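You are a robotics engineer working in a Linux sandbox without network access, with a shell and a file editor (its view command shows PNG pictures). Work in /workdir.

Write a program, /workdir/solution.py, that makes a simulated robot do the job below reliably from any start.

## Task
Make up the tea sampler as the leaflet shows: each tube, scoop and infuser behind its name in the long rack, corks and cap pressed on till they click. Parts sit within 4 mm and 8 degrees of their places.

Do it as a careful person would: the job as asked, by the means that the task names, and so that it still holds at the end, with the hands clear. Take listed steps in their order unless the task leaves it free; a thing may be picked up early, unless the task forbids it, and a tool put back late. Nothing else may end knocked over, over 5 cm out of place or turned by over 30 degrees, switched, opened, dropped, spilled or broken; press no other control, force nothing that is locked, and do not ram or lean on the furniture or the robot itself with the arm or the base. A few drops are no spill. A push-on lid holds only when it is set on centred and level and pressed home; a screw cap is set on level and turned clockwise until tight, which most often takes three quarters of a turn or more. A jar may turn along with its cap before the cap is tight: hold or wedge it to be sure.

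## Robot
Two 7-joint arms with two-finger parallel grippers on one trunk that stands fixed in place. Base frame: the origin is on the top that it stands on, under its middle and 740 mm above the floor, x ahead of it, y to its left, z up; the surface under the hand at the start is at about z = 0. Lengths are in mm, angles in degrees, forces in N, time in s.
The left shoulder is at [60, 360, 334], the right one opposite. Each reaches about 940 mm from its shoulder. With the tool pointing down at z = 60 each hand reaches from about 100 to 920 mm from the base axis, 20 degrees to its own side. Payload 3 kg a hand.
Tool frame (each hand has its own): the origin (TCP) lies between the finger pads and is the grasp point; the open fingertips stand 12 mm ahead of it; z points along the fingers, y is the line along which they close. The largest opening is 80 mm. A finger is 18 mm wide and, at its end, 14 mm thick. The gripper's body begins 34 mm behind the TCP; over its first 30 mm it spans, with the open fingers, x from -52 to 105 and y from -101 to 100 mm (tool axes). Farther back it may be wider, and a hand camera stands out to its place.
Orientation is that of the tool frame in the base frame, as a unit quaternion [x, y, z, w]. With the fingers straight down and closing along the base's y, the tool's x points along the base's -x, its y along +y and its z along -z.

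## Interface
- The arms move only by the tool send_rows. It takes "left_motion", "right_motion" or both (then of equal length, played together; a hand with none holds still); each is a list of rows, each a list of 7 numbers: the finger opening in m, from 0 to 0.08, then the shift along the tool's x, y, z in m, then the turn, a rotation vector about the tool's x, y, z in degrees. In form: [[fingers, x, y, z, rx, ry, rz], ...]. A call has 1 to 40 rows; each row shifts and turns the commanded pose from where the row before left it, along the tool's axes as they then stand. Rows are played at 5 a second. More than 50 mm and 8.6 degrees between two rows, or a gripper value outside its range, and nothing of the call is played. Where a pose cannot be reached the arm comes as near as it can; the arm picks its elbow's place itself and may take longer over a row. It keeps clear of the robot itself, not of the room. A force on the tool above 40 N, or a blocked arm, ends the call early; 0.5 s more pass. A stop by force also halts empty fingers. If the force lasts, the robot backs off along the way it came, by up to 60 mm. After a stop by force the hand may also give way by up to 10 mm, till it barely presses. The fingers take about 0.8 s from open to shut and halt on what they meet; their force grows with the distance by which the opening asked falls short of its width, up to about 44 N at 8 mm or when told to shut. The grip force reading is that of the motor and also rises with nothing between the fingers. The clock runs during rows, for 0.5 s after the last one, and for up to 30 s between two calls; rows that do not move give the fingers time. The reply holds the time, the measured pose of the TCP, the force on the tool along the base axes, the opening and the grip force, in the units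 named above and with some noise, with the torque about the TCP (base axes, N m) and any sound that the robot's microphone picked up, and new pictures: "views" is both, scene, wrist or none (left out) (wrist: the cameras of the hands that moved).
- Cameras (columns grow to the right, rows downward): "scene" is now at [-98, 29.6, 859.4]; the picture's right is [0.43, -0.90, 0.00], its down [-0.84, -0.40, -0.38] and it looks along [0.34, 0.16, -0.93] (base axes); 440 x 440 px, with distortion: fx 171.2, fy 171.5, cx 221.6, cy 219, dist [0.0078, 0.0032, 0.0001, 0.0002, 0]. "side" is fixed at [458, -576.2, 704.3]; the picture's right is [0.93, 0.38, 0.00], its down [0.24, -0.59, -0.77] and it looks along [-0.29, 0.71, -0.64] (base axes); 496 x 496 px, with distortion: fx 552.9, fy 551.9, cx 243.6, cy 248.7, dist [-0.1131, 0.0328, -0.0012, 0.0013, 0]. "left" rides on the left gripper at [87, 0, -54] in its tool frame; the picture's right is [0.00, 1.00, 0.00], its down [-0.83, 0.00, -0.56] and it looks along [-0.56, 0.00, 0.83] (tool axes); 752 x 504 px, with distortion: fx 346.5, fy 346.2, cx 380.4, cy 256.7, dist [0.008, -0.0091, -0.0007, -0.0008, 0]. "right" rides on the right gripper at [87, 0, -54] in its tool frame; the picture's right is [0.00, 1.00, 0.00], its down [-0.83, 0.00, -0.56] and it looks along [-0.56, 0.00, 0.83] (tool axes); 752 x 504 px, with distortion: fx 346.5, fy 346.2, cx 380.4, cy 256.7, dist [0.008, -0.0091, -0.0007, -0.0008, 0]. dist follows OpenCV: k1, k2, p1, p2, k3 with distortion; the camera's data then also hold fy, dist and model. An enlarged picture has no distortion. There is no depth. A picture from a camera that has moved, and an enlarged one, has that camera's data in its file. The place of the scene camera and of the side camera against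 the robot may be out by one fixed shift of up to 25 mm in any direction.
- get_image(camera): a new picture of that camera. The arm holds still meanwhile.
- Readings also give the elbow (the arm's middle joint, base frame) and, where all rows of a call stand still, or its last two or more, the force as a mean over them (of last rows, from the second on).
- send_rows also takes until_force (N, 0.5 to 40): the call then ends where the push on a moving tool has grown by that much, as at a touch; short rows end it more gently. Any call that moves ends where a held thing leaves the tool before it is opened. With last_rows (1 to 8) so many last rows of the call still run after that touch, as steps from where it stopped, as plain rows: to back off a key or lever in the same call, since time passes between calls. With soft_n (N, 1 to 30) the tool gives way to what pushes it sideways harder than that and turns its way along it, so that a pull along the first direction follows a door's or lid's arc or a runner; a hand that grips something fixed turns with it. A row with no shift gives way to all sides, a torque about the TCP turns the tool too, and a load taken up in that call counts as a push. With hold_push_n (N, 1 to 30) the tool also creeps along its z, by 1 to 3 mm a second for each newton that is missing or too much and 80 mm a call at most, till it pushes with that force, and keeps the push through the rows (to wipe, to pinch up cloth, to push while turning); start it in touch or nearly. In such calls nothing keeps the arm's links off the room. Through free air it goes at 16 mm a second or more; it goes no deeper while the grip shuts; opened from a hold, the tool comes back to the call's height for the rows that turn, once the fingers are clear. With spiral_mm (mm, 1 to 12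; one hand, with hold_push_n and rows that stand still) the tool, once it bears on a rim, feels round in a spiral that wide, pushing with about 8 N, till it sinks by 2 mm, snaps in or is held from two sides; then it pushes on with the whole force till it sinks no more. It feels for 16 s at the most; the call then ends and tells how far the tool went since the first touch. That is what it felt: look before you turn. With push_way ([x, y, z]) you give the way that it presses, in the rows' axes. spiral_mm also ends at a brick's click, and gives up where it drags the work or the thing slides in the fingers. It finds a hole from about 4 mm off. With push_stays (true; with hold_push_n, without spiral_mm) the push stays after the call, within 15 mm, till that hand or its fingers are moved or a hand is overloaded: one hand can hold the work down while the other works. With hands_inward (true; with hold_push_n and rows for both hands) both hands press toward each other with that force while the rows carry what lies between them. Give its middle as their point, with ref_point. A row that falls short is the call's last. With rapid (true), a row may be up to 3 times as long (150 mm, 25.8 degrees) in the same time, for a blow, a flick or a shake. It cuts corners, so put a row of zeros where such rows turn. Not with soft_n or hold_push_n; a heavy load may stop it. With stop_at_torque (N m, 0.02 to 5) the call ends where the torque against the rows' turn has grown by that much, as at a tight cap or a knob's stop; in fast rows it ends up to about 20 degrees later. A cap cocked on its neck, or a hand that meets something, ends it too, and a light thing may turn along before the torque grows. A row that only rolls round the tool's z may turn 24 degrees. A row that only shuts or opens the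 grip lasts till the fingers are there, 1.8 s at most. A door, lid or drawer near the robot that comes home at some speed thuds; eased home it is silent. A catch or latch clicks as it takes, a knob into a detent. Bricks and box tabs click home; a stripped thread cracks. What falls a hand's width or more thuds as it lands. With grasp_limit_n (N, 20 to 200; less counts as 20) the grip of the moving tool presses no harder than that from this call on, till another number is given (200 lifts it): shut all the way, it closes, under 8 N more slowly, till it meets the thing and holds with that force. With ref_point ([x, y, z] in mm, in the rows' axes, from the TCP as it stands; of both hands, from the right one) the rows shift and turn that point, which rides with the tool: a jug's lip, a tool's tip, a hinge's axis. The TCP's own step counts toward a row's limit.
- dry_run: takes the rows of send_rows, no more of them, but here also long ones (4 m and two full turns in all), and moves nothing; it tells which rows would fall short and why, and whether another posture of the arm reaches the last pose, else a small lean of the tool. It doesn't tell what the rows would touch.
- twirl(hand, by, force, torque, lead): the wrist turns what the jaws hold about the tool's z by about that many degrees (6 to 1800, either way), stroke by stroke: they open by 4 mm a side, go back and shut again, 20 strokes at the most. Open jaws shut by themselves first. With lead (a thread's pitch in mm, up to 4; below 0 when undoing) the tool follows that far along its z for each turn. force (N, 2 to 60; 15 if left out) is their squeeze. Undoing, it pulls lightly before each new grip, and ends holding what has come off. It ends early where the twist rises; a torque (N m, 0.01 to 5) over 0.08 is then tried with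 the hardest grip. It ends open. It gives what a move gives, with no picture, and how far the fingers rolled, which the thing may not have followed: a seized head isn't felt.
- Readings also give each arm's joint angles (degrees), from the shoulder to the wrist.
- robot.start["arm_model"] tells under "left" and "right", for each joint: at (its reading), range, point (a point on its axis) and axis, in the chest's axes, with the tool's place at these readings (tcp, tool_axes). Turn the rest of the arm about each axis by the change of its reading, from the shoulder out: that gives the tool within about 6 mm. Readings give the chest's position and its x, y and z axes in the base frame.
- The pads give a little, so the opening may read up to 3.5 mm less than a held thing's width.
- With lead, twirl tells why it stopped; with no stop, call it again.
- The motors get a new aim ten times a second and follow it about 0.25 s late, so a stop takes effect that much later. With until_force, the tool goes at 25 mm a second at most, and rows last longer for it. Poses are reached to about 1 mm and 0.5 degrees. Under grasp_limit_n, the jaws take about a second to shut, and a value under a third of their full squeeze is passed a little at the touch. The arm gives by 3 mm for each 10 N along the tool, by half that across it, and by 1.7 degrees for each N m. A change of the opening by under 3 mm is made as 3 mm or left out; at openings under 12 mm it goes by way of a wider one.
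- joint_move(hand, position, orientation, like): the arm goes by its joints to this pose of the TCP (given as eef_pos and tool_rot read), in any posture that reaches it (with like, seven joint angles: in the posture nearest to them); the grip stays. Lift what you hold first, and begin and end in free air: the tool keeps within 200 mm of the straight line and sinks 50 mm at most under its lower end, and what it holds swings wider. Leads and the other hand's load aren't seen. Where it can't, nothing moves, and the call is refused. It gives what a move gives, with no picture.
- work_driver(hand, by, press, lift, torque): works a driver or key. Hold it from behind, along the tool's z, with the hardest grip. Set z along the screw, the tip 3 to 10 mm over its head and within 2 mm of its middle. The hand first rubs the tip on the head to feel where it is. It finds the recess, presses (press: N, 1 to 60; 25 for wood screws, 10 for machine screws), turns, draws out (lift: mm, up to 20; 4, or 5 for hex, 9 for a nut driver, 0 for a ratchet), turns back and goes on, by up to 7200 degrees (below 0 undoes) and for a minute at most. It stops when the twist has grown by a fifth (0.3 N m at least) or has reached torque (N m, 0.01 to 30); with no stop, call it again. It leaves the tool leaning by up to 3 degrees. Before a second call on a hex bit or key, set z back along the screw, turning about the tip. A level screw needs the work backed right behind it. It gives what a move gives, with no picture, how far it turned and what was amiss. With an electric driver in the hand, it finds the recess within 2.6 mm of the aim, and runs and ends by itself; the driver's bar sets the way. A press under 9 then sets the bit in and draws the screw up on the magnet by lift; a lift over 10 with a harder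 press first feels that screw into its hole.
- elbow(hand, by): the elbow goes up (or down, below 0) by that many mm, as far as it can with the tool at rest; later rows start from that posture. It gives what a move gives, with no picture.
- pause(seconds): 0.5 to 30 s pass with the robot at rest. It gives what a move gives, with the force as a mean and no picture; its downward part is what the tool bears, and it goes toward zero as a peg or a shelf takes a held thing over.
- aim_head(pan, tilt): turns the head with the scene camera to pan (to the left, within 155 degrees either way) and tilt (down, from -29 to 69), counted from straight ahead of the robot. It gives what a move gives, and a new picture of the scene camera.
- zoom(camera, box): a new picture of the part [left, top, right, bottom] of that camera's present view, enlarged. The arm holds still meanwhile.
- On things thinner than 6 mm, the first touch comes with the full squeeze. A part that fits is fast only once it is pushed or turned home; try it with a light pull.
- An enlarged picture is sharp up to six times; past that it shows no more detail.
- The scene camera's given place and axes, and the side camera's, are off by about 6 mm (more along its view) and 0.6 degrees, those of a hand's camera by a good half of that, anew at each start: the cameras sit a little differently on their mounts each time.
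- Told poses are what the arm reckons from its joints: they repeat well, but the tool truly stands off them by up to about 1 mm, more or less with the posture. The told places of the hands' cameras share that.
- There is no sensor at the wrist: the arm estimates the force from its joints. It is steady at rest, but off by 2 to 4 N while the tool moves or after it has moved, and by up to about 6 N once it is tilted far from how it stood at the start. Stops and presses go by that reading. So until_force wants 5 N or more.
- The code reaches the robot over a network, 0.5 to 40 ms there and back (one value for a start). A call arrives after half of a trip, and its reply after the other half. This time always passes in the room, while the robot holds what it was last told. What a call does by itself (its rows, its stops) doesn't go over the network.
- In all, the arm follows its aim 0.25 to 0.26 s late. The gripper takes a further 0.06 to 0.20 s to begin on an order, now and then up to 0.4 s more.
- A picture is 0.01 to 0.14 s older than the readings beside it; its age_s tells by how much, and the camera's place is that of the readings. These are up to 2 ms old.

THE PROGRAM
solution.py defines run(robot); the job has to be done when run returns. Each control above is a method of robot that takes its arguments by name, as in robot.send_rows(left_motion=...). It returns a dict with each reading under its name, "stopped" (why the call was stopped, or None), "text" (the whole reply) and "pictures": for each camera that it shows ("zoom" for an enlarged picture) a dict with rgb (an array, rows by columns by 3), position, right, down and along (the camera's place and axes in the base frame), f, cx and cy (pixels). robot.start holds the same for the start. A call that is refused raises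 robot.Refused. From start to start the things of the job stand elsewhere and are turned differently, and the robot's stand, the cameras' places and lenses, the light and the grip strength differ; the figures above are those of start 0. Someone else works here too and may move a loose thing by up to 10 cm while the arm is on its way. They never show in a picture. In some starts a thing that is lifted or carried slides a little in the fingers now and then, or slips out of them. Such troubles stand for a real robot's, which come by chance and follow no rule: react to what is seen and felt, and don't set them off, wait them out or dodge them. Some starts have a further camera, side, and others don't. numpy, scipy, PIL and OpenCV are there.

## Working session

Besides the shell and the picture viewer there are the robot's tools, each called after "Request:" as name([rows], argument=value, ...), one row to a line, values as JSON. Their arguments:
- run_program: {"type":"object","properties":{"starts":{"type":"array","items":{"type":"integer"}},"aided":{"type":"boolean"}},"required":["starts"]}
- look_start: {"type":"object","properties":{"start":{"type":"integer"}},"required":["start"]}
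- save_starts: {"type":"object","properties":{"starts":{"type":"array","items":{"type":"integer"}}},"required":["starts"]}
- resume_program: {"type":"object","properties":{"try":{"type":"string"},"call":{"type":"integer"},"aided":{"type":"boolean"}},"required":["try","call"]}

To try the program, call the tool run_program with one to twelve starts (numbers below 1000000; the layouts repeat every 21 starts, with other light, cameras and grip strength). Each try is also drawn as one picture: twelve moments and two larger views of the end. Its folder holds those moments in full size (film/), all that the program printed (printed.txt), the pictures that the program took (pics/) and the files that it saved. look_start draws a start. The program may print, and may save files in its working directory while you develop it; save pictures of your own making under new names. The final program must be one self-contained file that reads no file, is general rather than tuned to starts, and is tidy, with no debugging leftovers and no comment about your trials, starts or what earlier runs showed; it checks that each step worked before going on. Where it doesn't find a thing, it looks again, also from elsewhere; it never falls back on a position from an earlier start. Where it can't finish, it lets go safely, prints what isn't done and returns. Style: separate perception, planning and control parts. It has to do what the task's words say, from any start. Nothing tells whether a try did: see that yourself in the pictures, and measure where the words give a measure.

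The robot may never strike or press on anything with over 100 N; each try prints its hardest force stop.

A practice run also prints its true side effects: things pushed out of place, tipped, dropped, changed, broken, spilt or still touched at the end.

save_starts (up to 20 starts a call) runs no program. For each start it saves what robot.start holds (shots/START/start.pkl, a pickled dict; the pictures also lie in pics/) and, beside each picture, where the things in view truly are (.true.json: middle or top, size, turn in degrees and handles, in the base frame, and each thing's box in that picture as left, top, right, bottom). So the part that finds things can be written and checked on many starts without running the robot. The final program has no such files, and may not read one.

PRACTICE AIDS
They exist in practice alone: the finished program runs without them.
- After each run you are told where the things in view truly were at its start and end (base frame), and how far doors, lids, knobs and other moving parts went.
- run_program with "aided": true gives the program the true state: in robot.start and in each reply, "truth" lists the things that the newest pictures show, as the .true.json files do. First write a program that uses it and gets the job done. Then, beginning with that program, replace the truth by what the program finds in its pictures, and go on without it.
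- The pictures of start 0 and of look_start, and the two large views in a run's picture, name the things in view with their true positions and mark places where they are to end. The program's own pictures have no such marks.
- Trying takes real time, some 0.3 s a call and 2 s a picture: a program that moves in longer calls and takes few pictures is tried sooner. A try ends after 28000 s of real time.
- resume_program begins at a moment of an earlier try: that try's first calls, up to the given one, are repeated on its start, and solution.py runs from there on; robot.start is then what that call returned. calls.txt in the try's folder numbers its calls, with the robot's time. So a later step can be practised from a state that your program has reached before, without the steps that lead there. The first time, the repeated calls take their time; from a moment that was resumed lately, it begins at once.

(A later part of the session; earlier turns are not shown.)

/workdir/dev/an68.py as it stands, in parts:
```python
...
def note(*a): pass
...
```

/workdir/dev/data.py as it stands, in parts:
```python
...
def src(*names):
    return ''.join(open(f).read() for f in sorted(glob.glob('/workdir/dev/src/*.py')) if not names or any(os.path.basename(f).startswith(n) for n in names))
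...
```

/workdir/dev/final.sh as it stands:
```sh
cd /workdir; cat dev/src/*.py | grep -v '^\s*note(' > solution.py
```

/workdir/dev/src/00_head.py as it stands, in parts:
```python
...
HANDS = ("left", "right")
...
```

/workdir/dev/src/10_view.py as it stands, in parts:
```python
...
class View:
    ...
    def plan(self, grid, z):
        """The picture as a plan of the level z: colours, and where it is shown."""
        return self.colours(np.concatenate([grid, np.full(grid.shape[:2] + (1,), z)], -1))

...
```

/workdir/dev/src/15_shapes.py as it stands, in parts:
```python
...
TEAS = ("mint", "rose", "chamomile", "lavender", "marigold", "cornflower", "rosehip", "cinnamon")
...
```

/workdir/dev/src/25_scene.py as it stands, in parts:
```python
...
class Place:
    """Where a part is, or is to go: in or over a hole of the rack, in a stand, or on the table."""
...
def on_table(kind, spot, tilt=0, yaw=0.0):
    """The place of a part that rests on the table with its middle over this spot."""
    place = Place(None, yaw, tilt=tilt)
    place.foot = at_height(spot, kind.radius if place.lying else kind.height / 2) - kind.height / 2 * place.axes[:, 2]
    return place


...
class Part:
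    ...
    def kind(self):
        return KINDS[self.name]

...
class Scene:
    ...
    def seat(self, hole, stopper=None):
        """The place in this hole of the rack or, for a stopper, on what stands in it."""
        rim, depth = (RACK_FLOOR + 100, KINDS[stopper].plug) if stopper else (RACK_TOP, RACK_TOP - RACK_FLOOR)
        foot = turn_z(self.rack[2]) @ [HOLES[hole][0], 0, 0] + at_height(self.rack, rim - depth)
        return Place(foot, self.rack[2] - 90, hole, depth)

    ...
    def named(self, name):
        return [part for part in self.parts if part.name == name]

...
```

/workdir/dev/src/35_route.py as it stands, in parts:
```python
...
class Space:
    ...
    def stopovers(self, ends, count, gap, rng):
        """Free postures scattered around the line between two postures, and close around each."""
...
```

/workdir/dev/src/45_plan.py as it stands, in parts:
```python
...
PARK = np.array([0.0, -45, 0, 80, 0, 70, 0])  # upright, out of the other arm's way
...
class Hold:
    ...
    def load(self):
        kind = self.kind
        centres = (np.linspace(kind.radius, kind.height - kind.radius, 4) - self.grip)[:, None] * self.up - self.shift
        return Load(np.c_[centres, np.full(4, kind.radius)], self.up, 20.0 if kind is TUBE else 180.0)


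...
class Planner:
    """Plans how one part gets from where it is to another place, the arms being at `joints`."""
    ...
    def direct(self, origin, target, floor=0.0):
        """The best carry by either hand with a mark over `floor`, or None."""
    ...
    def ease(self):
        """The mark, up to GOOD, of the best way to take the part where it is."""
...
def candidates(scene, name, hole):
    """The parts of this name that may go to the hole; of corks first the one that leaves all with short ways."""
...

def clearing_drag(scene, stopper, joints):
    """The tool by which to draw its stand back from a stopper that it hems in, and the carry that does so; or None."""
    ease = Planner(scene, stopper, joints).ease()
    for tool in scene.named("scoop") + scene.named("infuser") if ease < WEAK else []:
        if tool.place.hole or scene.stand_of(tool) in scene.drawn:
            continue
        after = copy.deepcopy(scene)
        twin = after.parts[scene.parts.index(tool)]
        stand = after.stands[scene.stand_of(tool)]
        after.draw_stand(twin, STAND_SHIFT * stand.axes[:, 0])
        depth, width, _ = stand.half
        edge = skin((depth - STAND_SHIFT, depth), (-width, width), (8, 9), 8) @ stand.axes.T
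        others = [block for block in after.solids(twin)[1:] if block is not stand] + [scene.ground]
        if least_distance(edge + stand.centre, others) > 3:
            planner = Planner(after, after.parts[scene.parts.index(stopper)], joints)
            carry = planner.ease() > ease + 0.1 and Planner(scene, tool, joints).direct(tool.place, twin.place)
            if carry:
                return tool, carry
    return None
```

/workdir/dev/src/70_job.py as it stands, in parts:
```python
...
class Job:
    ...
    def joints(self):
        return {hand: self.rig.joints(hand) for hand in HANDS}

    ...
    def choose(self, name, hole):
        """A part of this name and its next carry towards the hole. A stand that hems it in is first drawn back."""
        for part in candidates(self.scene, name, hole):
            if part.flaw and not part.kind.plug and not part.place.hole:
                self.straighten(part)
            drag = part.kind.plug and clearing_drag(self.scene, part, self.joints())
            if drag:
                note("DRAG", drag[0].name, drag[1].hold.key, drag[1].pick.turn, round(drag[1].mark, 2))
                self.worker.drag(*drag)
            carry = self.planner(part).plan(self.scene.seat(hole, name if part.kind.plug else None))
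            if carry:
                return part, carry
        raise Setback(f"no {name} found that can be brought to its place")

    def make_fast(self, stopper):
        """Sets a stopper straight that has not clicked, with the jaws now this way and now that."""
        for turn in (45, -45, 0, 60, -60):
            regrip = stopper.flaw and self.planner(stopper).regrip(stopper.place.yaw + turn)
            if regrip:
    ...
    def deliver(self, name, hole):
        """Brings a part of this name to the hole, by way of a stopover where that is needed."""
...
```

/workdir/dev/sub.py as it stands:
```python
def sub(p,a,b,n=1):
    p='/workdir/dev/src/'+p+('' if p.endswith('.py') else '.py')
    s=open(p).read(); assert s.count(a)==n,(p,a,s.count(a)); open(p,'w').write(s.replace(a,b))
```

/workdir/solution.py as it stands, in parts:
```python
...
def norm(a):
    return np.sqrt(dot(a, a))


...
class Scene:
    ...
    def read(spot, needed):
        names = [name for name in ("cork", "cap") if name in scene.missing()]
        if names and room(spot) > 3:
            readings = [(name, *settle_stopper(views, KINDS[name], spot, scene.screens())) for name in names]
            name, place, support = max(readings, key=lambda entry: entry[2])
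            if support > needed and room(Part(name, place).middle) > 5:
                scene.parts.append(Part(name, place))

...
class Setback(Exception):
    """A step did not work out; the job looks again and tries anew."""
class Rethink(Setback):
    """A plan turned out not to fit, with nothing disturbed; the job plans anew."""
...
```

Request:
run_program(starts=[239,240,241,242,243,244,245,246,247,250])

```text
start 239: the program ran to its end; ended at 967 s after 678 calls; force stops 0; side effects: none; picture: runs/036_start239/film.png
truly, at the start (base frame, mm): sampler rack middle [259.0, 20.0, 21.0], turned 88.0 degrees; mint tube middle [256.0, -312.0, 56.0], turned -116.0 degrees; rose tube middle [264.0, 320.0, 56.0], turned -77.0 degrees; chamomile tube middle [323.0, -371.0, 56.0], turned -92.0 degrees; lavender tube middle [261.0, 436.0, 56.0], turned -103.0 degrees; marigold tube middle [255.0, -370.0, 56.0], turned -68.0 degrees; cornflower tube middle [329.0, 438.0, 56.0], turned -79.0 degrees; rosehip tube middle [263.0, 378.0, 56.0], turned -92.0 degrees; cinnamon tube middle [257.0, -254.0, 56.0], turned -107.0 degrees; tea scoop middle [331.0, 380.0, 60.0], turned -89.0 degrees; stick infuser middle [324.0, -313.0, 56.0], turned -91.0 degrees; cork stopper middle [404.0, 152.0, 14.0], turned 34.0 degrees; cork stopper middle [208.0, 256.0, 14.0], turned -107.0 degrees; cork stopper middle [133.0, -106.0, 14.0], turned -91.0 degrees; cork stopper middle [369.0, 61.0, 14.0], turned 162.0 degrees; cork stopper middle [162.0, 55.0, 14.0], turned 18.0 degrees
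truly, at the end (base frame, mm): sampler rack middle [259.0, 20.0, 21.0], turned 88.0 degrees; mint tube middle [255.0, -106.0, 62.0], turned -88.0 degrees; rose tube middle [256.0, -70.0, 62.0], turned -73.0 degrees; chamomile tube middle [258.0, -34.0, 62.0], turned -85.0 degrees; lavender tube middle [259.0, 2.0, 62.0], turned 28.0 degrees; marigold tube middle [260.0, 39.0, 62.0], turned -175.0 degrees; cornflower tube middle [261.0, 74.0, 62.0], turned -79.0 degrees; rosehip tube middle [262.0, 110.0, 62.0], turned 11.0 degrees; cinnamon tube middle [264.0, 147.0, 62.0], turned 116.0 degrees; tea scoop middle [253.0, -142.0, 66.0], turned 89.0 degrees; stick infuser middle [265.0, 183.0, 62.0], turned -16.0 degrees; cork stopper middle [262.0, 110.0, 115.0], turned 62.0 degrees; cork stopper middle [264.0, 147.0, 114.0], turned -57.0 degrees; cork stopper middle [258.0, -34.0, 114.0], turned -73.0 degrees; cork stopper middle [261.0, 74.0, 114.0], turned 178.0 degrees; cork stopper middle [260.0, 39.0, 114.0], turned -4.0 degrees
The tea sampler is made up.

start 240: the program ran to its end; ended at 1038 s after 691 calls; force stops 0; side effects: none; picture: runs/036_start240/film.png
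truly, at the start (base frame, mm): sampler rack middle [269.0, 232.0, 21.0], turned -88.0 degrees; mint tube middle [264.0, -98.0, 56.0], turned -111.0 degrees; rose tube middle [153.0, 516.0, 56.0], turned -77.0 degrees; chamomile tube middle [336.0, -150.0, 56.0], turned -87.0 degrees; lavender tube middle [150.0, 632.0, 56.0], turned -103.0 degrees; marigold tube middle [268.0, -155.0, 56.0], turned -63.0 degrees; cornflower tube middle [218.0, 634.0, 56.0], turned -79.0 degrees; rosehip tube middle [152.0, 574.0, 56.0], turned -92.0 degrees; cinnamon tube middle [260.0, -40.0, 56.0], turned -102.0 degrees; tea scoop middle [220.0, 576.0, 60.0], turned -89.0 degrees; stick infuser middle [332.0, -93.0, 56.0], turned -86.0 degrees; cork stopper middle [422.0, 240.0, 14.0], turned 86.0 degrees; cork stopper middle [416.0, 436.0, 14.0], turned -143.0 degrees; cork stopper middle [149.0, 228.0, 14.0], turned -90.0 degrees; cork stopper middle [147.0, 164.0, 14.0], turned -31.0 degrees; cork stopper middle [45.0, 78.0, 14.0], turned 134.0 degrees
truly, at the end (base frame, mm): sampler rack middle [270.0, 232.0, 21.0], turned -88.0 degrees; mint tube middle [264.0, 358.0, 62.0], turned -168.0 degrees; rose tube middle [266.0, 321.0, 62.0], turned -153.0 degrees; chamomile tube middle [267.0, 285.0, 62.0], turned 36.0 degrees; lavender tube middle [269.0, 249.0, 62.0], turned 150.0 degrees; marigold tube middle [271.0, 214.0, 62.0], turned -134.0 degrees; cornflower tube middle [271.0, 178.0, 62.0], turned 178.0 degrees; rosehip tube middle [273.0, 142.0, 62.0], turned 117.0 degrees; cinnamon tube middle [275.0, 106.0, 62.0], turned -86.0 degrees; tea scoop middle [264.0, 394.0, 66.0], turned -86.0 degrees; stick infuser middle [276.0, 68.0, 62.0], turned -47.0 degrees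; cork stopper middle [267.0, 285.0, 114.0], turned 84.0 degrees; cork stopper middle [264.0, 358.0, 114.0], turned -36.0 degrees; cork stopper middle [269.0, 249.0, 114.0], turned -95.0 degrees; cork stopper middle [271.0, 214.0, 114.0], turned -45.0 degrees; cork stopper middle [271.0, 178.0, 114.0], turned 35.0 degrees
Trying again at 515 s: the cork is not where it was
The tea sampler is made up.

start 241: the program ran to its end; ended at 955 s after 594 calls; force stops 0; side effects: none; picture: runs/036_start241/film.png
truly, at the start (base frame, mm): sampler rack middle [288.0, -20.0, 21.0], turned -80.0 degrees; mint tube middle [314.0, -372.0, 56.0], turned -117.0 degrees; rose tube middle [252.0, 241.0, 56.0], turned -77.0 degrees; chamomile tube middle [379.0, -433.0, 56.0], turned -93.0 degrees; lavender tube middle [249.0, 357.0, 56.0], turned -103.0 degrees; marigold tube middle [311.0, -430.0, 56.0], turned -69.0 degrees; cornflower tube middle [317.0, 359.0, 56.0], turned -79.0 degrees; rosehip tube middle [251.0, 299.0, 56.0], turned -92.0 degrees; cinnamon tube middle [316.0, -314.0, 56.0], turned -108.0 degrees; tea scoop middle [319.0, 301.0, 60.0], turned -89.0 degrees; stick infuser middle [382.0, -375.0, 56.0], turned -92.0 degrees; cork stopper middle [144.0, 236.0, 14.0], turned 83.0 degrees; cork stopper middle [126.0, 181.0, 14.0], turned 156.0 degrees; cork stopper middle [99.0, -54.0, 14.0], turned -99.0 degrees; cork stopper middle [489.0, -274.0, 14.0], turned 23.0 degrees; cork stopper middle [107.0, -122.0, 14.0], turned -12.0 degrees
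truly, at the end (base frame, mm): sampler rack middle [288.0, -20.0, 21.0], turned -80.0 degrees; mint tube middle [266.0, 105.0, 62.0], turned -17.0 degrees; rose tube middle [272.0, 68.0, 62.0], turned -96.0 degrees; chamomile tube middle [278.0, 33.0, 62.0], turned 22.0 degrees; lavender tube middle [284.0, -2.0, 62.0], turned -140.0 degrees; marigold tube middle [291.0, -38.0, 62.0], turned 133.0 degrees; cornflower tube middle [297.0, -73.0, 62.0], turned -84.0 degrees; rosehip tube middle [304.0, -108.0, 62.0], turned -111.0 degrees; cinnamon tube middle [311.0, -144.0, 62.0], turned -89.0 degrees; tea scoop middle [319.0, 301.0, 60.0], turned -89.0 degrees; stick infuser middle [382.0, -375.0, 56.0], turned -92.0 degrees; cork stopper middle [266.0, 105.0, 114.0], turned 89.0 degrees; cork stopper middle [272.0, 68.0, 114.0], turned 148.0 degrees; cork stopper middle [278.0, 33.0, 114.0], turned -154.0 degrees; cork stopper middle [304.0, -108.0, 114.0], turned 18.0 degrees; cork stopper middle [291.0, -38.0, 114.0], turned 12.0 degrees
Trying again at 601 s: stopped (left hand): the held thing left the tool; the commanded pose is now the measured one
Trying again at 733 s: no cork found that can be brought to its place
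Trying again at 770 s: no cork found that can be brought to its place
Trying again at 812 s: no cork found that can be brought to its place
Trying again at 858 s: no cork found that can be brought to its place
Trying again at 898 s: no cork found that can be brought to its place
Stopped: no cork found that can be brought to its place
Not done: cork to the cinnamon hole; scoop to the scoop hole; infuser to the infuser hole; cap to the infuser hole

start 242: the program ran to its end; ended at 1086 s after 702 calls; force stops 0; side effects: none; picture: runs/036_start242/film.png
truly, at the start (base frame, mm): sampler rack middle [246.0, 319.0, 21.0], turned -93.0 degrees; mint tube middle [294.0, 7.0, 56.0], turned -116.0 degrees; rose tube middle [241.0, 610.0, 56.0], turned -80.0 degrees; chamomile tube middle [361.0, -52.0, 56.0], turned -92.0 degrees; lavender tube middle [245.0, 726.0, 56.0], turned -106.0 degrees; marigold tube middle [293.0, -51.0, 56.0], turned -68.0 degrees; cornflower tube middle [313.0, 724.0, 56.0], turned -82.0 degrees; rosehip tube middle [243.0, 668.0, 56.0], turned -95.0 degrees; cinnamon tube middle [295.0, 65.0, 56.0], turned -107.0 degrees; tea scoop middle [311.0, 666.0, 60.0], turned -92.0 degrees; stick infuser middle [362.0, 6.0, 56.0], turned -91.0 degrees; cork stopper middle [356.0, 532.0, 14.0], turned 32.0 degrees; cork stopper middle [361.0, 300.0, 14.0], turned -22.0 degrees; cork stopper middle [433.0, 401.0, 14.0], turned 69.0 degrees; cork stopper middle [492.0, 10.0, 14.0], turned 178.0 degrees; cork stopper middle [444.0, 491.0, 14.0], turned -50.0 degrees
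truly, at the end (base frame, mm): sampler rack middle [246.0, 319.0, 21.0], turned -93.0 degrees; mint tube middle [254.0, 445.0, 62.0], turned -164.0 degrees; rose tube middle [250.0, 409.0, 62.0], turned -8.0 degrees; chamomile tube middle [249.0, 373.0, 62.0], turned -152.0 degrees; lavender tube middle [246.0, 338.0, 62.0], turned 35.0 degrees; marigold tube middle [246.0, 302.0, 62.0], turned 4.0 degrees; cornflower tube middle [244.0, 265.0, 62.0], turned 149.0 degrees; rosehip tube middle [242.0, 230.0, 62.0], turned -176.0 degrees; cinnamon tube middle [240.0, 194.0, 62.0], turned -80.0 degrees; tea scoop middle [255.0, 482.0, 66.0], turned -91.0 degrees; stick infuser middle [238.0, 156.0, 62.0], turned -61.0 degrees; cork stopper middle [254.0, 445.0, 114.0], turned 0.0 degrees; cork stopper middle [246.0, 338.0, 114.0], turned -29.0 degrees; cork stopper middle [249.0, 373.0, 114.0], turned 143.0 degrees; cork stopper middle [244.0, 265.0, 114.0], turned -132.0 degrees; cork stopper middle [250.0, 409.0, 114.0], turned -117.0 degrees
The tea sampler is made up.

start 243: the program ran to its end; ended at 962 s after 668 calls; force stops 0; side effects: none; picture: runs/036_start243/film.png
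truly, at the start (base frame, mm): sampler rack middle [267.0, 103.0, 21.0], turned -89.0 degrees; mint tube middle [287.0, -219.0, 56.0], turned -102.0 degrees; rose tube middle [300.0, 423.0, 56.0], turned -105.0 degrees; chamomile tube middle [366.0, -260.0, 56.0], turned -78.0 degrees; lavender tube middle [352.0, 526.0, 56.0], turned -131.0 degrees; marigold tube middle [300.0, -276.0, 56.0], turned -54.0 degrees; cornflower tube middle [413.0, 496.0, 56.0], turned -107.0 degrees; rosehip tube middle [326.0, 475.0, 56.0], turned -120.0 degrees; cinnamon tube middle [274.0, -163.0, 56.0], turned -93.0 degrees; tea scoop middle [387.0, 444.0, 60.0], turned -117.0 degrees; stick infuser middle [353.0, -204.0, 56.0], turned -77.0 degrees; cork stopper middle [168.0, 398.0, 14.0], turned -70.0 degrees; cork stopper middle [358.0, 141.0, 14.0], turned -2.0 degrees; cork stopper middle [114.0, 23.0, 14.0], turned -39.0 degrees; cork stopper middle [88.0, 84.0, 14.0], turned 109.0 degrees; cork stopper middle [402.0, -46.0, 14.0], turned -100.0 degrees
truly, at the end (base frame, mm): sampler rack middle [267.0, 103.0, 21.0], turned -89.0 degrees; mint tube middle [263.0, 230.0, 62.0], turned -161.0 degrees; rose tube middle [264.0, 193.0, 62.0], turned -74.0 degrees; chamomile tube middle [266.0, 158.0, 62.0], turned 13.0 degrees; lavender tube middle [267.0, 121.0, 62.0], turned 141.0 degrees; marigold tube middle [267.0, 85.0, 62.0], turned 17.0 degrees; cornflower tube middle [268.0, 50.0, 62.0], turned -120.0 degrees; rosehip tube middle [268.0, 13.0, 62.0], turned 137.0 degrees; cinnamon tube middle [269.0, -22.0, 62.0], turned -98.0 degrees; tea scoop middle [264.0, 266.0, 66.0], turned -88.0 degrees; stick infuser middle [270.0, -60.0, 62.0], turned -45.0 degrees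; cork stopper middle [269.0, -22.0, 114.0], turned -135.0 degrees; cork stopper middle [267.0, 121.0, 115.0], turned 6.0 degrees; cork stopper middle [267.0, 85.0, 114.0], turned -164.0 degrees; cork stopper middle [266.0, 158.0, 114.0], turned 42.0 degrees; cork stopper middle [268.0, 50.0, 114.0], turned -84.0 degrees
Trying again at 503 s: the cork is not where it was
The tea sampler is made up.

start 244: the program ran to its end; ended at 935 s after 652 calls; force stops 0; side effects: none; picture: runs/036_start244/film.png
truly, at the start (base frame, mm): sampler rack middle [276.0, 119.0, 21.0], turned -81.0 degrees; mint tube middle [295.0, -209.0, 56.0], turned -103.0 degrees; rose tube middle [306.0, 404.0, 56.0], turned -62.0 degrees; chamomile tube middle [374.0, -251.0, 56.0], turned -79.0 degrees; lavender tube middle [274.0, 516.0, 56.0], turned -88.0 degrees; marigold tube middle [308.0, -266.0, 56.0], turned -55.0 degrees; cornflower tube middle [340.0, 534.0, 56.0], turned -64.0 degrees; rosehip tube middle [290.0, 460.0, 56.0], turned -77.0 degrees; cinnamon tube middle [283.0, -152.0, 56.0], turned -94.0 degrees; tea scoop middle [356.0, 478.0, 60.0], turned -74.0 degrees; stick infuser middle [362.0, -194.0, 56.0], turned -78.0 degrees; cork stopper middle [172.0, 454.0, 14.0], turned 39.0 degrees; cork stopper middle [121.0, 41.0, 14.0], turned -143.0 degrees; cork stopper middle [454.0, 54.0, 14.0], turned -105.0 degrees; cork stopper middle [454.0, 309.0, 14.0], turned -45.0 degrees; cork stopper middle [97.0, 225.0, 14.0], turned -69.0 degrees
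truly, at the end (base frame, mm): sampler rack middle [276.0, 120.0, 21.0], turned -81.0 degrees; mint tube middle [256.0, 243.0, 62.0], turned -169.0 degrees; rose tube middle [262.0, 209.0, 62.0], turned -53.0 degrees; chamomile tube middle [267.0, 173.0, 62.0], turned 35.0 degrees; lavender tube middle [273.0, 138.0, 62.0], turned 173.0 degrees; marigold tube middle [278.0, 102.0, 62.0], turned 14.0 degrees; cornflower tube middle [284.0, 66.0, 62.0], turned -146.0 degrees; rosehip tube middle [289.0, 30.0, 62.0], turned -140.0 degrees; cinnamon tube middle [295.0, -6.0, 62.0], turned -85.0 degrees; tea scoop middle [250.0, 281.0, 66.0], turned -81.0 degrees; stick infuser middle [301.0, -42.0, 62.0], turned -36.0 degrees; cork stopper middle [295.0, -6.0, 114.0], turned 73.0 degrees; cork stopper middle [273.0, 138.0, 114.0], turned 100.0 degrees; cork stopper middle [278.0, 102.0, 114.0], turned -61.0 degrees; cork stopper middle [256.0, 243.0, 114.0], turned 40.0 degrees; cork stopper middle [262.0, 209.0, 114.0], turned -74.0 degrees
The tea sampler is made up.

start 245: the program ran to its end; ended at 925 s after 669 calls; force stops 0; side effects: none; picture: runs/036_start245/film.png
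truly, at the start (base frame, mm): sampler rack middle [298.0, 27.0, 21.0], turned -100.0 degrees; mint tube middle [235.0, -337.0, 56.0], turned -115.0 degrees; rose tube middle [233.0, 297.0, 56.0], turned -88.0 degrees; chamomile tube middle [303.0, -395.0, 56.0], turned -91.0 degrees; lavender tube middle [254.0, 411.0, 56.0], turned -114.0 degrees; marigold tube middle [235.0, -395.0, 56.0], turned -67.0 degrees; cornflower tube middle [321.0, 399.0, 56.0], turned -90.0 degrees; rosehip tube middle [244.0, 354.0, 56.0], turned -103.0 degrees; cinnamon tube middle [235.0, -279.0, 56.0], turned -106.0 degrees; tea scoop middle [311.0, 342.0, 60.0], turned -100.0 degrees; stick infuser middle [303.0, -337.0, 56.0], turned -90.0 degrees; cork stopper middle [395.0, 462.0, 14.0], turned 45.0 degrees; cork stopper middle [147.0, 30.0, 14.0], turned -14.0 degrees; cork stopper middle [421.0, 99.0, 14.0], turned 131.0 degrees; cork stopper middle [455.0, 341.0, 14.0], turned 60.0 degrees; cork stopper middle [398.0, -222.0, 14.0], turned 119.0 degrees
truly, at the end (base frame, mm): sampler rack middle [298.0, 27.0, 21.0], turned -100.0 degrees; mint tube middle [320.0, 151.0, 62.0], turned -155.0 degrees; rose tube middle [314.0, 115.0, 62.0], turned -120.0 degrees; chamomile tube middle [308.0, 80.0, 62.0], turned 124.0 degrees; lavender tube middle [301.0, 44.0, 62.0], turned -41.0 degrees; marigold tube middle [294.0, 10.0, 62.0], turned -153.0 degrees; cornflower tube middle [288.0, -26.0, 62.0], turned 34.0 degrees; rosehip tube middle [281.0, -62.0, 62.0], turned -9.0 degrees; cinnamon tube middle [275.0, -97.0, 62.0], turned -149.0 degrees; tea scoop middle [328.0, 187.0, 66.0], turned -100.0 degrees; stick infuser middle [268.0, -133.0, 62.0], turned -62.0 degrees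; cork stopper middle [320.0, 151.0, 114.0], turned -5.0 degrees; cork stopper middle [301.0, 44.0, 114.0], turned -25.0 degrees; cork stopper middle [308.0, 80.0, 114.0], turned 157.0 degrees; cork stopper middle [314.0, 115.0, 114.0], turned 9.0 degrees; cork stopper middle [281.0, -62.0, 114.0], turned 153.0 degrees
Trying again at 691 s: the cork is not where it was
The tea sampler is made up.

start 246: the program ran to its end; ended at 933 s after 640 calls; force stops 0; side effects: none; picture: runs/036_start246/film.png
truly, at the start (base frame, mm): sampler rack middle [288.0, 229.0, 21.0], turned -94.0 degrees; mint tube middle [304.0, -90.0, 56.0], turned -139.0 degrees; rose tube middle [341.0, 490.0, 56.0], turned -71.0 degrees; chamomile tube middle [343.0, -170.0, 56.0], turned -115.0 degrees; lavender tube middle [328.0, 605.0, 56.0], turned -97.0 degrees; marigold tube middle [281.0, -143.0, 56.0], turned -91.0 degrees; cornflower tube middle [395.0, 613.0, 56.0], turned -73.0 degrees; rosehip tube middle [334.0, 548.0, 56.0], turned -86.0 degrees; cinnamon tube middle [328.0, -37.0, 56.0], turned -130.0 degrees; tea scoop middle [402.0, 555.0, 60.0], turned -83.0 degrees; stick infuser middle [367.0, -117.0, 56.0], turned -114.0 degrees; cork stopper middle [431.0, 224.0, 14.0], turned 121.0 degrees; cork stopper middle [182.0, 511.0, 14.0], turned 118.0 degrees; cork stopper middle [119.0, 185.0, 14.0], turned 107.0 degrees; cork stopper middle [386.0, 93.0, 14.0], turned 27.0 degrees; cork stopper middle [402.0, 292.0, 14.0], turned -91.0 degrees
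truly, at the end (base frame, mm): sampler rack middle [288.0, 229.0, 21.0], turned -94.0 degrees; mint tube middle [296.0, 354.0, 62.0], turned -83.0 degrees; rose tube middle [293.0, 318.0, 62.0], turned -105.0 degrees; chamomile tube middle [291.0, 282.0, 62.0], turned -29.0 degrees; lavender tube middle [288.0, 246.0, 62.0], turned -161.0 degrees; marigold tube middle [286.0, 210.0, 62.0], turned -20.0 degrees; cornflower tube middle [283.0, 175.0, 62.0], turned -167.0 degrees; rosehip tube middle [282.0, 139.0, 62.0], turned -30.0 degrees; cinnamon tube middle [279.0, 103.0, 62.0], turned -118.0 degrees; tea scoop middle [299.0, 391.0, 66.0], turned -93.0 degrees; stick infuser middle [276.0, 66.0, 62.0], turned -79.0 degrees; cork stopper middle [288.0, 246.0, 114.0], turned 147.0 degrees; cork stopper middle [296.0, 354.0, 114.0], turned 82.0 degrees; cork stopper middle [286.0, 210.0, 114.0], turned 88.0 degrees; cork stopper middle [283.0, 175.0, 114.0], turned 41.0 degrees; cork stopper middle [291.0, 282.0, 114.0], turned -62.0 degrees
The tea sampler is made up.

start 247: the program ran to its end; ended at 1011 s after 668 calls; force stops 0; side effects: none; picture: runs/036_start247/film.png
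truly, at the start (base frame, mm): sampler rack middle [260.0, 220.0, 21.0], turned -90.0 degrees; mint tube middle [275.0, -94.0, 56.0], turned -116.0 degrees; rose tube middle [178.0, 481.0, 56.0], turned -92.0 degrees; chamomile tube middle [342.0, -154.0, 56.0], turned -92.0 degrees; lavender tube middle [206.0, 594.0, 56.0], turned -118.0 degrees; marigold tube middle [274.0, -152.0, 56.0], turned -68.0 degrees; cornflower tube middle [272.0, 577.0, 56.0], turned -94.0 degrees; rosehip tube middle [192.0, 537.0, 56.0], turned -107.0 degrees; cinnamon tube middle [276.0, -36.0, 56.0], turned -107.0 degrees; tea scoop middle [258.0, 521.0, 60.0], turned -104.0 degrees; stick infuser middle [343.0, -96.0, 56.0], turned -91.0 degrees; cork stopper middle [453.0, 381.0, 14.0], turned -91.0 degrees; cork stopper middle [396.0, 114.0, 14.0], turned 134.0 degrees; cork stopper middle [391.0, 312.0, 14.0], turned 83.0 degrees; cork stopper middle [358.0, 567.0, 14.0], turned 11.0 degrees; cork stopper middle [123.0, 168.0, 14.0], turned -176.0 degrees
truly, at the end (base frame, mm): sampler rack middle [260.0, 220.0, 21.0], turned -90.0 degrees; mint tube middle [260.0, 346.0, 62.0], turned 138.0 degrees; rose tube middle [260.0, 309.0, 62.0], turned -149.0 degrees; chamomile tube middle [260.0, 274.0, 62.0], turned 28.0 degrees; lavender tube middle [260.0, 238.0, 62.0], turned 148.0 degrees; marigold tube middle [259.0, 203.0, 62.0], turned -143.0 degrees; cornflower tube middle [260.0, 167.0, 62.0], turned 162.0 degrees; rosehip tube middle [260.0, 130.0, 62.0], turned 115.0 degrees; cinnamon tube middle [260.0, 95.0, 62.0], turned -92.0 degrees; tea scoop middle [261.0, 383.0, 66.0], turned -90.0 degrees; stick infuser middle [259.0, 57.0, 62.0], turned -60.0 degrees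; cork stopper middle [260.0, 309.0, 114.0], turned -24.0 degrees; cork stopper middle [260.0, 167.0, 114.0], turned 149.0 degrees; cork stopper middle [260.0, 274.0, 114.0], turned 98.0 degrees; cork stopper middle [260.0, 346.0, 114.0], turned -10.0 degrees; cork stopper middle [260.0, 238.0, 114.0], turned 159.0 degrees
The tea sampler is made up.

start 250: the program ran to its end; ended at 940 s after 641 calls; force stops 0; side effects: none; picture: runs/036_start250/film.png
truly, at the start (base frame, mm): sampler rack middle [261.0, -32.0, 21.0], turned 82.0 degrees; mint tube middle [298.0, -391.0, 56.0], turned -96.0 degrees; rose tube middle [298.0, 250.0, 56.0], turned -91.0 degrees; chamomile tube middle [381.0, -423.0, 56.0], turned -72.0 degrees; lavender tube middle [325.0, 363.0, 56.0], turned -117.0 degrees; marigold tube middle [317.0, -445.0, 56.0], turned -48.0 degrees; cornflower tube middle [392.0, 347.0, 56.0], turned -93.0 degrees; rosehip tube middle [312.0, 306.0, 56.0], turned -106.0 degrees; cinnamon tube middle [278.0, -336.0, 56.0], turned -87.0 degrees; tea scoop middle [378.0, 290.0, 60.0], turned -103.0 degrees; stick infuser middle [362.0, -368.0, 56.0], turned -71.0 degrees; cork stopper middle [207.0, 356.0, 14.0], turned -25.0 degrees; cork stopper middle [45.0, 80.0, 14.0], turned 113.0 degrees; cork stopper middle [209.0, 262.0, 14.0], turned -9.0 degrees; cork stopper middle [396.0, 13.0, 14.0], turned 101.0 degrees; cork stopper middle [448.0, -222.0, 14.0], turned -24.0 degrees
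truly, at the end (base frame, mm): sampler rack middle [261.0, -32.0, 21.0], turned 82.0 degrees; mint tube middle [243.0, -157.0, 62.0], turned 167.0 degrees; rose tube middle [248.0, -122.0, 62.0], turned 21.0 degrees; chamomile tube middle [253.0, -86.0, 62.0], turned -5.0 degrees; lavender tube middle [258.0, -50.0, 62.0], turned -96.0 degrees; marigold tube middle [262.0, -14.0, 62.0], turned -131.0 degrees; cornflower tube middle [268.0, 22.0, 62.0], turned -146.0 degrees; rosehip tube middle [273.0, 57.0, 62.0], turned -54.0 degrees; cinnamon tube middle [277.0, 92.0, 62.0], turned -79.0 degrees; tea scoop middle [238.0, -193.0, 66.0], turned 82.0 degrees; stick infuser middle [284.0, 130.0, 62.0], turned 21.0 degrees; cork stopper middle [277.0, 92.0, 114.0], turned 64.0 degrees; cork stopper middle [262.0, -14.0, 114.0], turned 120.0 degrees; cork stopper middle [273.0, 57.0, 114.0], turned 79.0 degrees; cork stopper middle [258.0, -50.0, 114.0], turned 91.0 degrees; cork stopper middle [243.0, -157.0, 114.0], turned -54.0 degrees
The tea sampler is made up.
```

```bash
cd /workdir; ls runs/036_start241/ runs/036_start241/film; grep -n " 60[01]\.[0-9] s\| 59[5-9]\.[0-9] s" runs/036_start241/calls.txt; ls runs/036_start241/pics | tail -4; python - <<'E'
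import glob,json,cv2,numpy as np
fs=sorted(glob.glob('runs/036_start241/pics/*.png'))
print(len(fs)); print(json.load(open(fs[-1][:-4]+'.json')))
ims=[cv2.resize(cv2.imread(f),(752,504)) for f in fs[-6:]]
cv2.imwrite('/tmp/a.png',np.vstack([np.hstack(ims[i:i+2]) for i in (0,2,4)]))
E
```

```text
runs/036_start241/:
calls.txt
film
film.png
pics
printed.txt
solution.py

runs/036_start241/film:
00_0s.png
01_37s.png
02_63s.png
03_126s.png
04_177s.png
05_247s.png
06_309s.png
07_427s.png
08_586s.png
09_759s.png
10_842s.png
11_955s.png
428:428 596.0 s send_rows
429:429 597.3 s send_rows
430:430 598.8 s send_rows
431:431 600.7 s joint_move
643_right.json
643_right.png
645_right.json
645_right.png
115
{'position': [233.6, 41.5, 496.6], 'right': [0.0004, 1.0, -0.0024], 'down': [0.9948, -0.0001, 0.1021], 'along': [0.1021, -0.0024, -0.9948], 'f': 346.5, 'cx': 380.4, 'cy': 256.7, 'fy': 346.2, 'dist': [0.008, -0.0091, -0.0007, -0.0008, 0], 'model': 'radial', 'age_s': 0.107}
```

View /tmp/a.png

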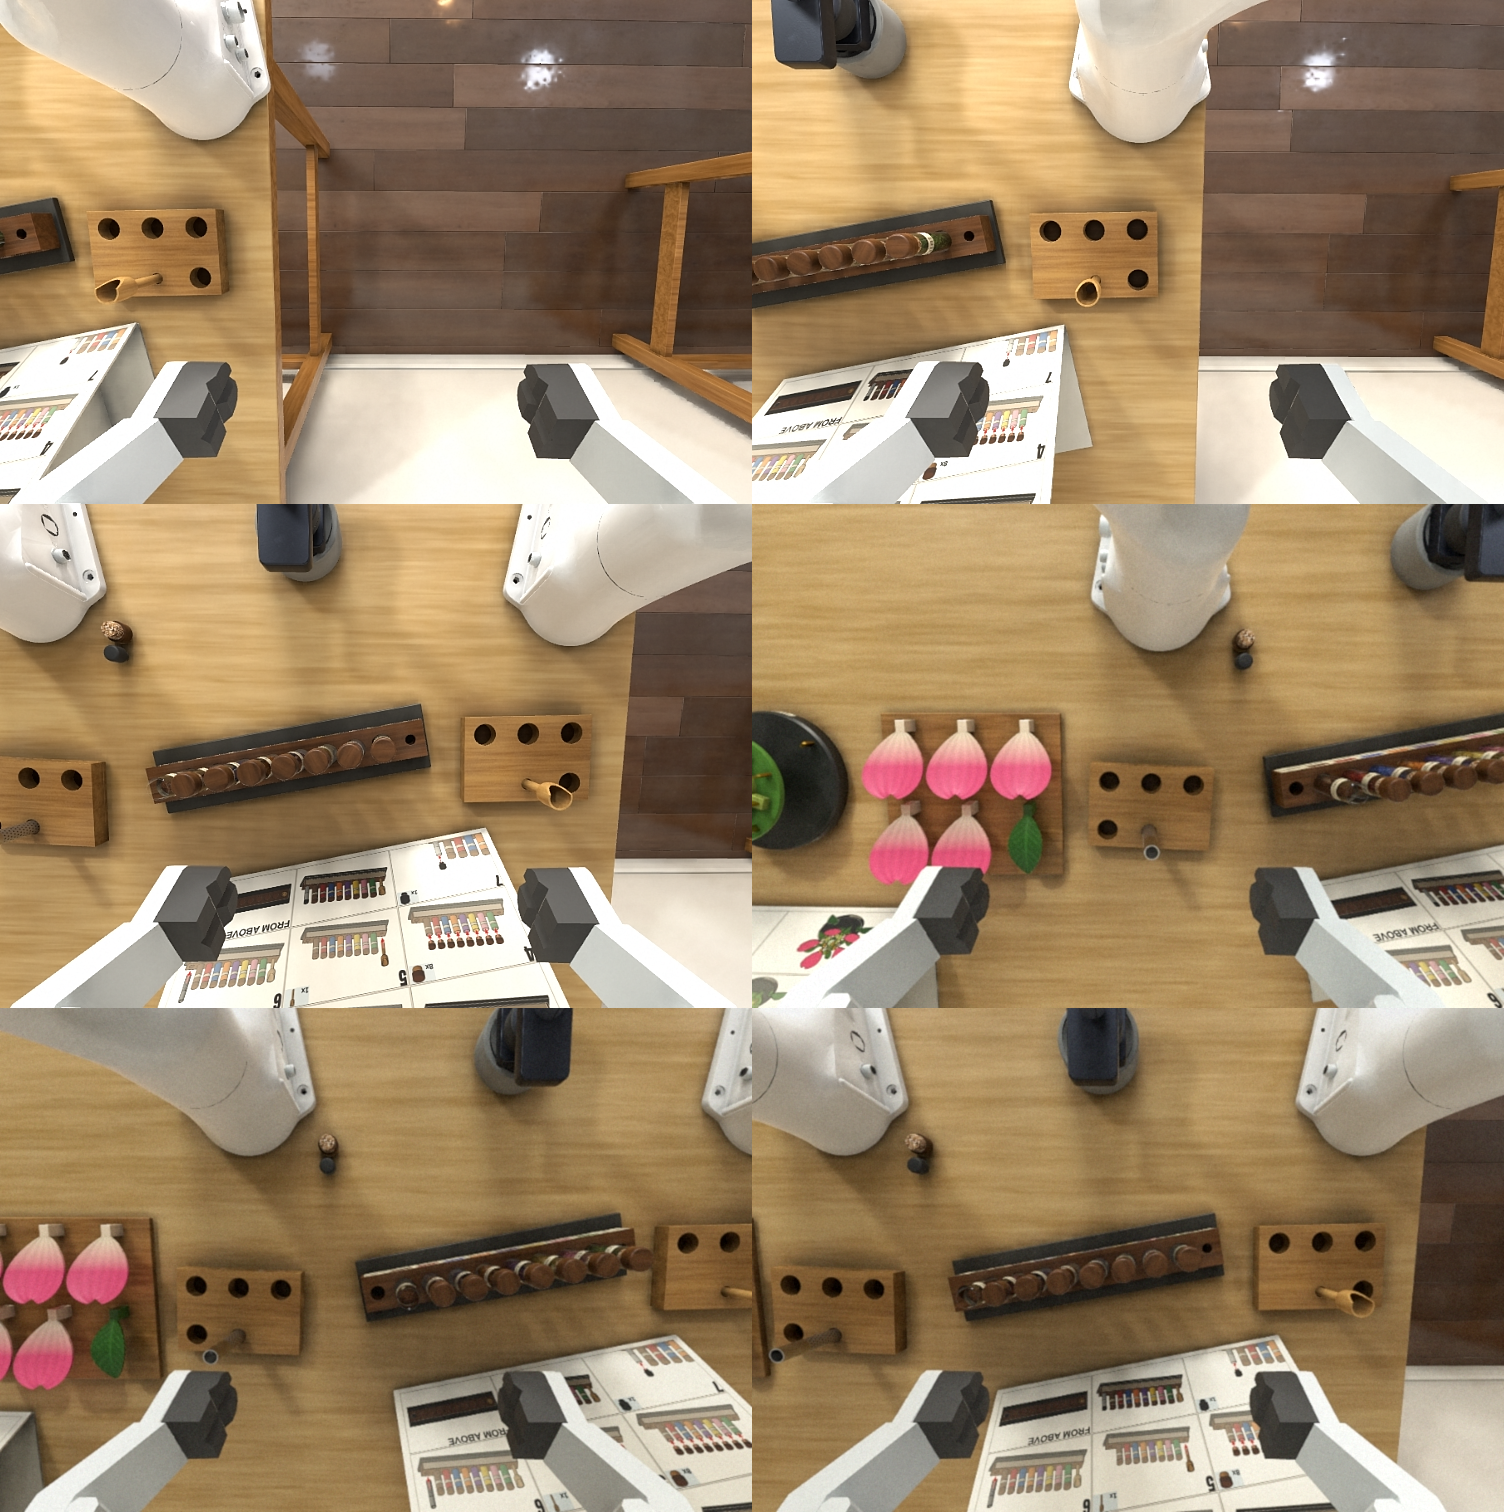

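```bash
cd /workdir; cat dev/plan_test.py | head -30; cat > /tmp/pos.py <<'E'
import json,glob,numpy as np
fs=sorted(glob.glob('/workdir/runs/036_start241/pics/*.json'))[-6:]
def ray(m,u,v):
    d=np.array(m['along'])+np.array(m['right'])*(u-m['cx'])/m['f']+np.array(m['down'])*(v-m['cy'])/m['f']; return np.array(m['position']),d
for k,pts in ((3,[(1244-752,637-504),(1243-752,661-504)]),(4,[(328,1142-1008),(327,1166-1008)]),(5,[(916-752,1141-1008),(916-752,1166-1008)])):
    m=json.load(open(fs[k]))
    for u,v in pts:
        p,d=ray(m,u,v); print(k,(p+d*(26.5-p[2])/d[2]).round(1))
E
python /tmp/pos.py
```

```text
import sys,time; sys.path.insert(0,'dev')
from data import *
exec(src()); np.set_printoptions(precision=2,suppress=True,linewidth=200)
def load(n):
    sc=pickle.load(open('dev/sd%d.pkl'%n,'rb')); sc.barred=[]; sc.drawn=set()
    if len(sc.named('cork'))>8: sc.parts=[p for p in sc.parts if not (p.name=='cork' and p.place.lying)]
    return sc
def sim(n):
    sc=load(n); J={h:PARK for h in HANDS}; out=[]; t0=time.time()
    def do(part,c,end):
        h=c.hold.hand; J[other_hand(h)]=PARK; J[h]=c.put.hover; part.place=c.target
        out.append('%s%s%s%s%s'%(part.name[:2] if part.name!='cork' else 'k',h[0].upper(),c.hold.lean or '',c.hold.tip if c.hold.tip[0] else '','' if c.mark>=.5 else '(%.2f)'%c.mark)+end)
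    def move(part,target):
        for k in range(3):
            d=part.kind.plug and clearing_drag(sc,part,J)
            if d: out.append('DRAG(%s %.2f)'%(d[1].hold.key[:2],d[1].mark)); sc.draw_stand(d[0],d[1].target.foot-d[0].place.foot)
            c=Planner(sc,part,J).plan(target)
            if not c or c.mark<.13: pickle.dump((sc,part,target),open('/tmp/hard_%d_%s_%d.pkl'%(n,part.name,len(out)),'wb'))
            if not c: out.append('%s NONE'%part.name[:5]); part.place=target; return
            do(part,c,'' if c.target is target else '>')
            if c.target is target: return
    for part in [p for p in sc.parts if p.kind.plug]:
        c=early_carry(sc,part,J)
        if c: do(part,c,'!')
    for t in TEAS: move(sc.named(t)[0],sc.seat(t))
    corks=sc.named('cork'); D=norm(np.array([c.middle for c in corks])[:,None]-[sc.seat(t).foot for t in TEAS])**2
    for i,j in sorted(zip(*linear_sum_assignment(D)),key=lambda p:p[1]): move(corks[i],sc.seat(TEAS[j],'cork'))
    for t in ('scoop','infuser'): move(sc.named(t)[0],sc.seat(t))
    move(sc.named('cap')[0],sc.seat('infuser','cap'))
    print(n%21,round(time.time()-t0),' '.join(o for o in out if any(c in o for c in '(!>N')),flush=True)
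3 [ 119.3 -253.4   26.5]
3 [ 150.1 -253.7   26.5]
4 [ 119.1 -247.6   26.5]
4 [ 149.9 -249.5   26.5]
5 [ 118.  -244.7   26.5]
5 [ 150.1 -246.8   26.5]
```

```bash
cd /workdir; cat > /tmp/t241.py <<'E'
import sys,time; sys.path.insert(0,'dev')
from data import *
exec(src()); np.set_printoptions(precision=1,suppress=True,linewidth=200); note=lambda *a:None
sc=pickle.load(open('dev/sd31.pkl','rb')); sc.barred=[]; sc.drawn=set()
print(sc.rack,[(p.name,p.place.foot) for p in sc.parts if p.kind.plug])
for p in sc.parts:
    if p.name in TEAS: p.place=sc.seat(p.name)
corks=sc.named('cork')
for p,t in zip(corks,TEAS[:7]): p.place=sc.seat(t,'cork')
k=corks[7]; cap=sc.named('cap')[0]; J={h:PARK for h in HANDS}
off=cap.place.foot[:2]-[150,-251]; k.place=on_table(k.kind,np.array([119,-250])+off,180)
def show(c): return c and (c.hold.key,round(c.mark,2),c.target.foot,c.target.tilt)
t=time.time()
print('as is',show(Planner(sc,k,J).plan(sc.seat('cinnamon','cork'))),time.time()-t,flush=True)
pl=Planner(sc,cap,J); c=None
for place in pl.stopovers(None):
    c=pl.direct(cap.place,place); print('cap',show(c),time.time()-t,flush=True)
    if c: break
cap.place=c.target if c else Place(np.array([400.,-100,0]))
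print('cap away',show(Planner(sc,k,J).plan(sc.seat('cinnamon','cork'))),time.time()-t,flush=True)
for tilt in (0,180):
    k.place=on_table(k.kind,np.array([119,-250])+off,tilt); print(tilt,'ease',Planner(sc,k,J).ease(),time.time()-t,flush=True)
E
timeout 200 python /tmp/t241.py
```

```text
[288.3 -20.3 -79.6] [('cork', array([144.2, 236.2,   0. ])), ('cork', array([ 489.5, -273.9,    0. ])), ('cork', array([126.9, 181.4,   0. ])), ('cork', array([ 118.5, -202.8,    0. ])), ('cork', array([100.1, -53.3,   0. ])), ('cork', array([ 107.7, -121.9,    0. ])), ('cork', array([ 277.6, -251.3,    0. ])), ('cap', array([ 149.5, -247.2,    0. ])), ('cork', array([  56. , -103.2,    0. ]))]
as is None 7.009241342544556
cap (('left', 30, False, (4, 3)), np.float64(0.74), array([ 180., -150.,    0.]), 0) 11.792887926101685
cap away (('right', 130, True, (0, 0)), np.float64(0.09), array([166.5, -60. ,  13.5]), 90) 15.240768194198608
0 ease 0.5 16.69780468940735
180 ease 0.07829523680979812 18.14693021774292
```

```bash
cd /workdir; rm -rf dev/src_bak16; cp -r dev/src dev/src_bak16; python - <<'E'
import sys; sys.path.insert(0,'dev')
from sub import sub
sub('45_plan.py','''def clearing_drag(scene, stopper, joints):''','''def clearing_carry(scene, stopper, joints):
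    """A loose stopper that stands close by this one, and the carry that takes it well away; or None."""
    loose = [part for part in scene.parts if part.kind.plug and not part.place.hole and part is not stopper]
    for neighbour in [part for part in loose if norm(part.middle - stopper.middle) < 70]:
        planner = Planner(scene, neighbour, joints)
        for place in [place for place in planner.stopovers(None) if norm(place.foot - stopper.middle) > 100]:
            carry = planner.direct(neighbour.place, place)
            if carry:
                return neighbour, carry
    return None


def clearing_drag(scene, stopper, joints):''')
sub('70_job.py','''        """A part of this name and its next carry towards the hole. A stand that hems it in is first drawn back."""
        for part in candidates(self.scene, name, hole):
''','''        """A part of this name and its next carry towards the hole. What hems it in is first cleared away."""
        parts = candidates(self.scene, name, hole)
        for part in parts:
''')
sub('70_job.py','''                return part, carry
        raise Setback(''','''                return part, carry
        for part in parts:
            clearing = part.kind.plug and clearing_carry(self.scene, part, self.joints())
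            if clearing:
                self.worker.carry(*clearing)
                raise Rethink(f"another stopper stood in the way of the {name}")
        raise Setback(''')
E
cat > /tmp/t241.py <<'E'
import sys,time; sys.path.insert(0,'dev')
from data import *
exec(open('solution.py').read()); np.set_printoptions(precision=1,suppress=True,linewidth=200)
sc=pickle.load(open('dev/sd31.pkl','rb')); sc.barred=[]; sc.drawn=set()
for p in sc.parts:
    if p.name in TEAS: p.place=sc.seat(p.name)
corks=sc.named('cork')
for p,t in zip(corks,TEAS[:7]): p.place=sc.seat(t,'cork')
k=corks[7]; k.place=on_table(k.kind,np.array([118.5,-246.2]),180)
class W:
    def carry(s,part,c): print('carry',part.name,c.hold.key,round(c.mark,2),c.target.foot,c.target.tilt); part.place=c.target
    def drag(s,*a): print('drag')
job=Job.__new__(Job); job.scene=sc; job.worker=W(); job.joints=lambda:{h:PARK for h in HANDS}
for _ in range(2):
    try: job.deliver('cork','cinnamon'); print('done'); break
    except Setback as e: print(type(e).__name__,e)
E
sh dev/final.sh; awk 'length>120' solution.py; python dev/lint.py; grep -c "note(" solution.py; timeout 120 python /tmp/t241.py; diff solution.py dev/final_v2.py | wc -l
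python - <<'E'
import glob,cv2,numpy as np
ims=[]
for n in (239,240,242,243,244,245,246,247,250):
    f=sorted(glob.glob(f'/workdir/runs/036_start{n}/pics/*_side.png')+glob.glob(f'/workdir/runs/036_start{n}/pics/*.png'))[-1]
    im=cv2.imread(f); im=cv2.resize(im,(564,378)); cv2.putText(im,str(n),(5,25),0,0.8,(0,255,0),2); ims.append(im)
cv2.imwrite('/tmp/a.png',np.vstack([np.hstack(ims[i:i+3]) for i in (0,3,6)]))
E
```

```text
0
carry cap ('left', 30, False, (4, 3)) 0.73 [ 180. -150.    0.] 0
Rethink another stopper stood in the way of the cork
carry cork ('right', 130, True, (0, 0)) 0.09 [166.5 -60.   13.5] 90
carry cork ('right', 80, True, (0, 0)) 0.45 [ 311.  -144.3  101. ] 0
done
26
```

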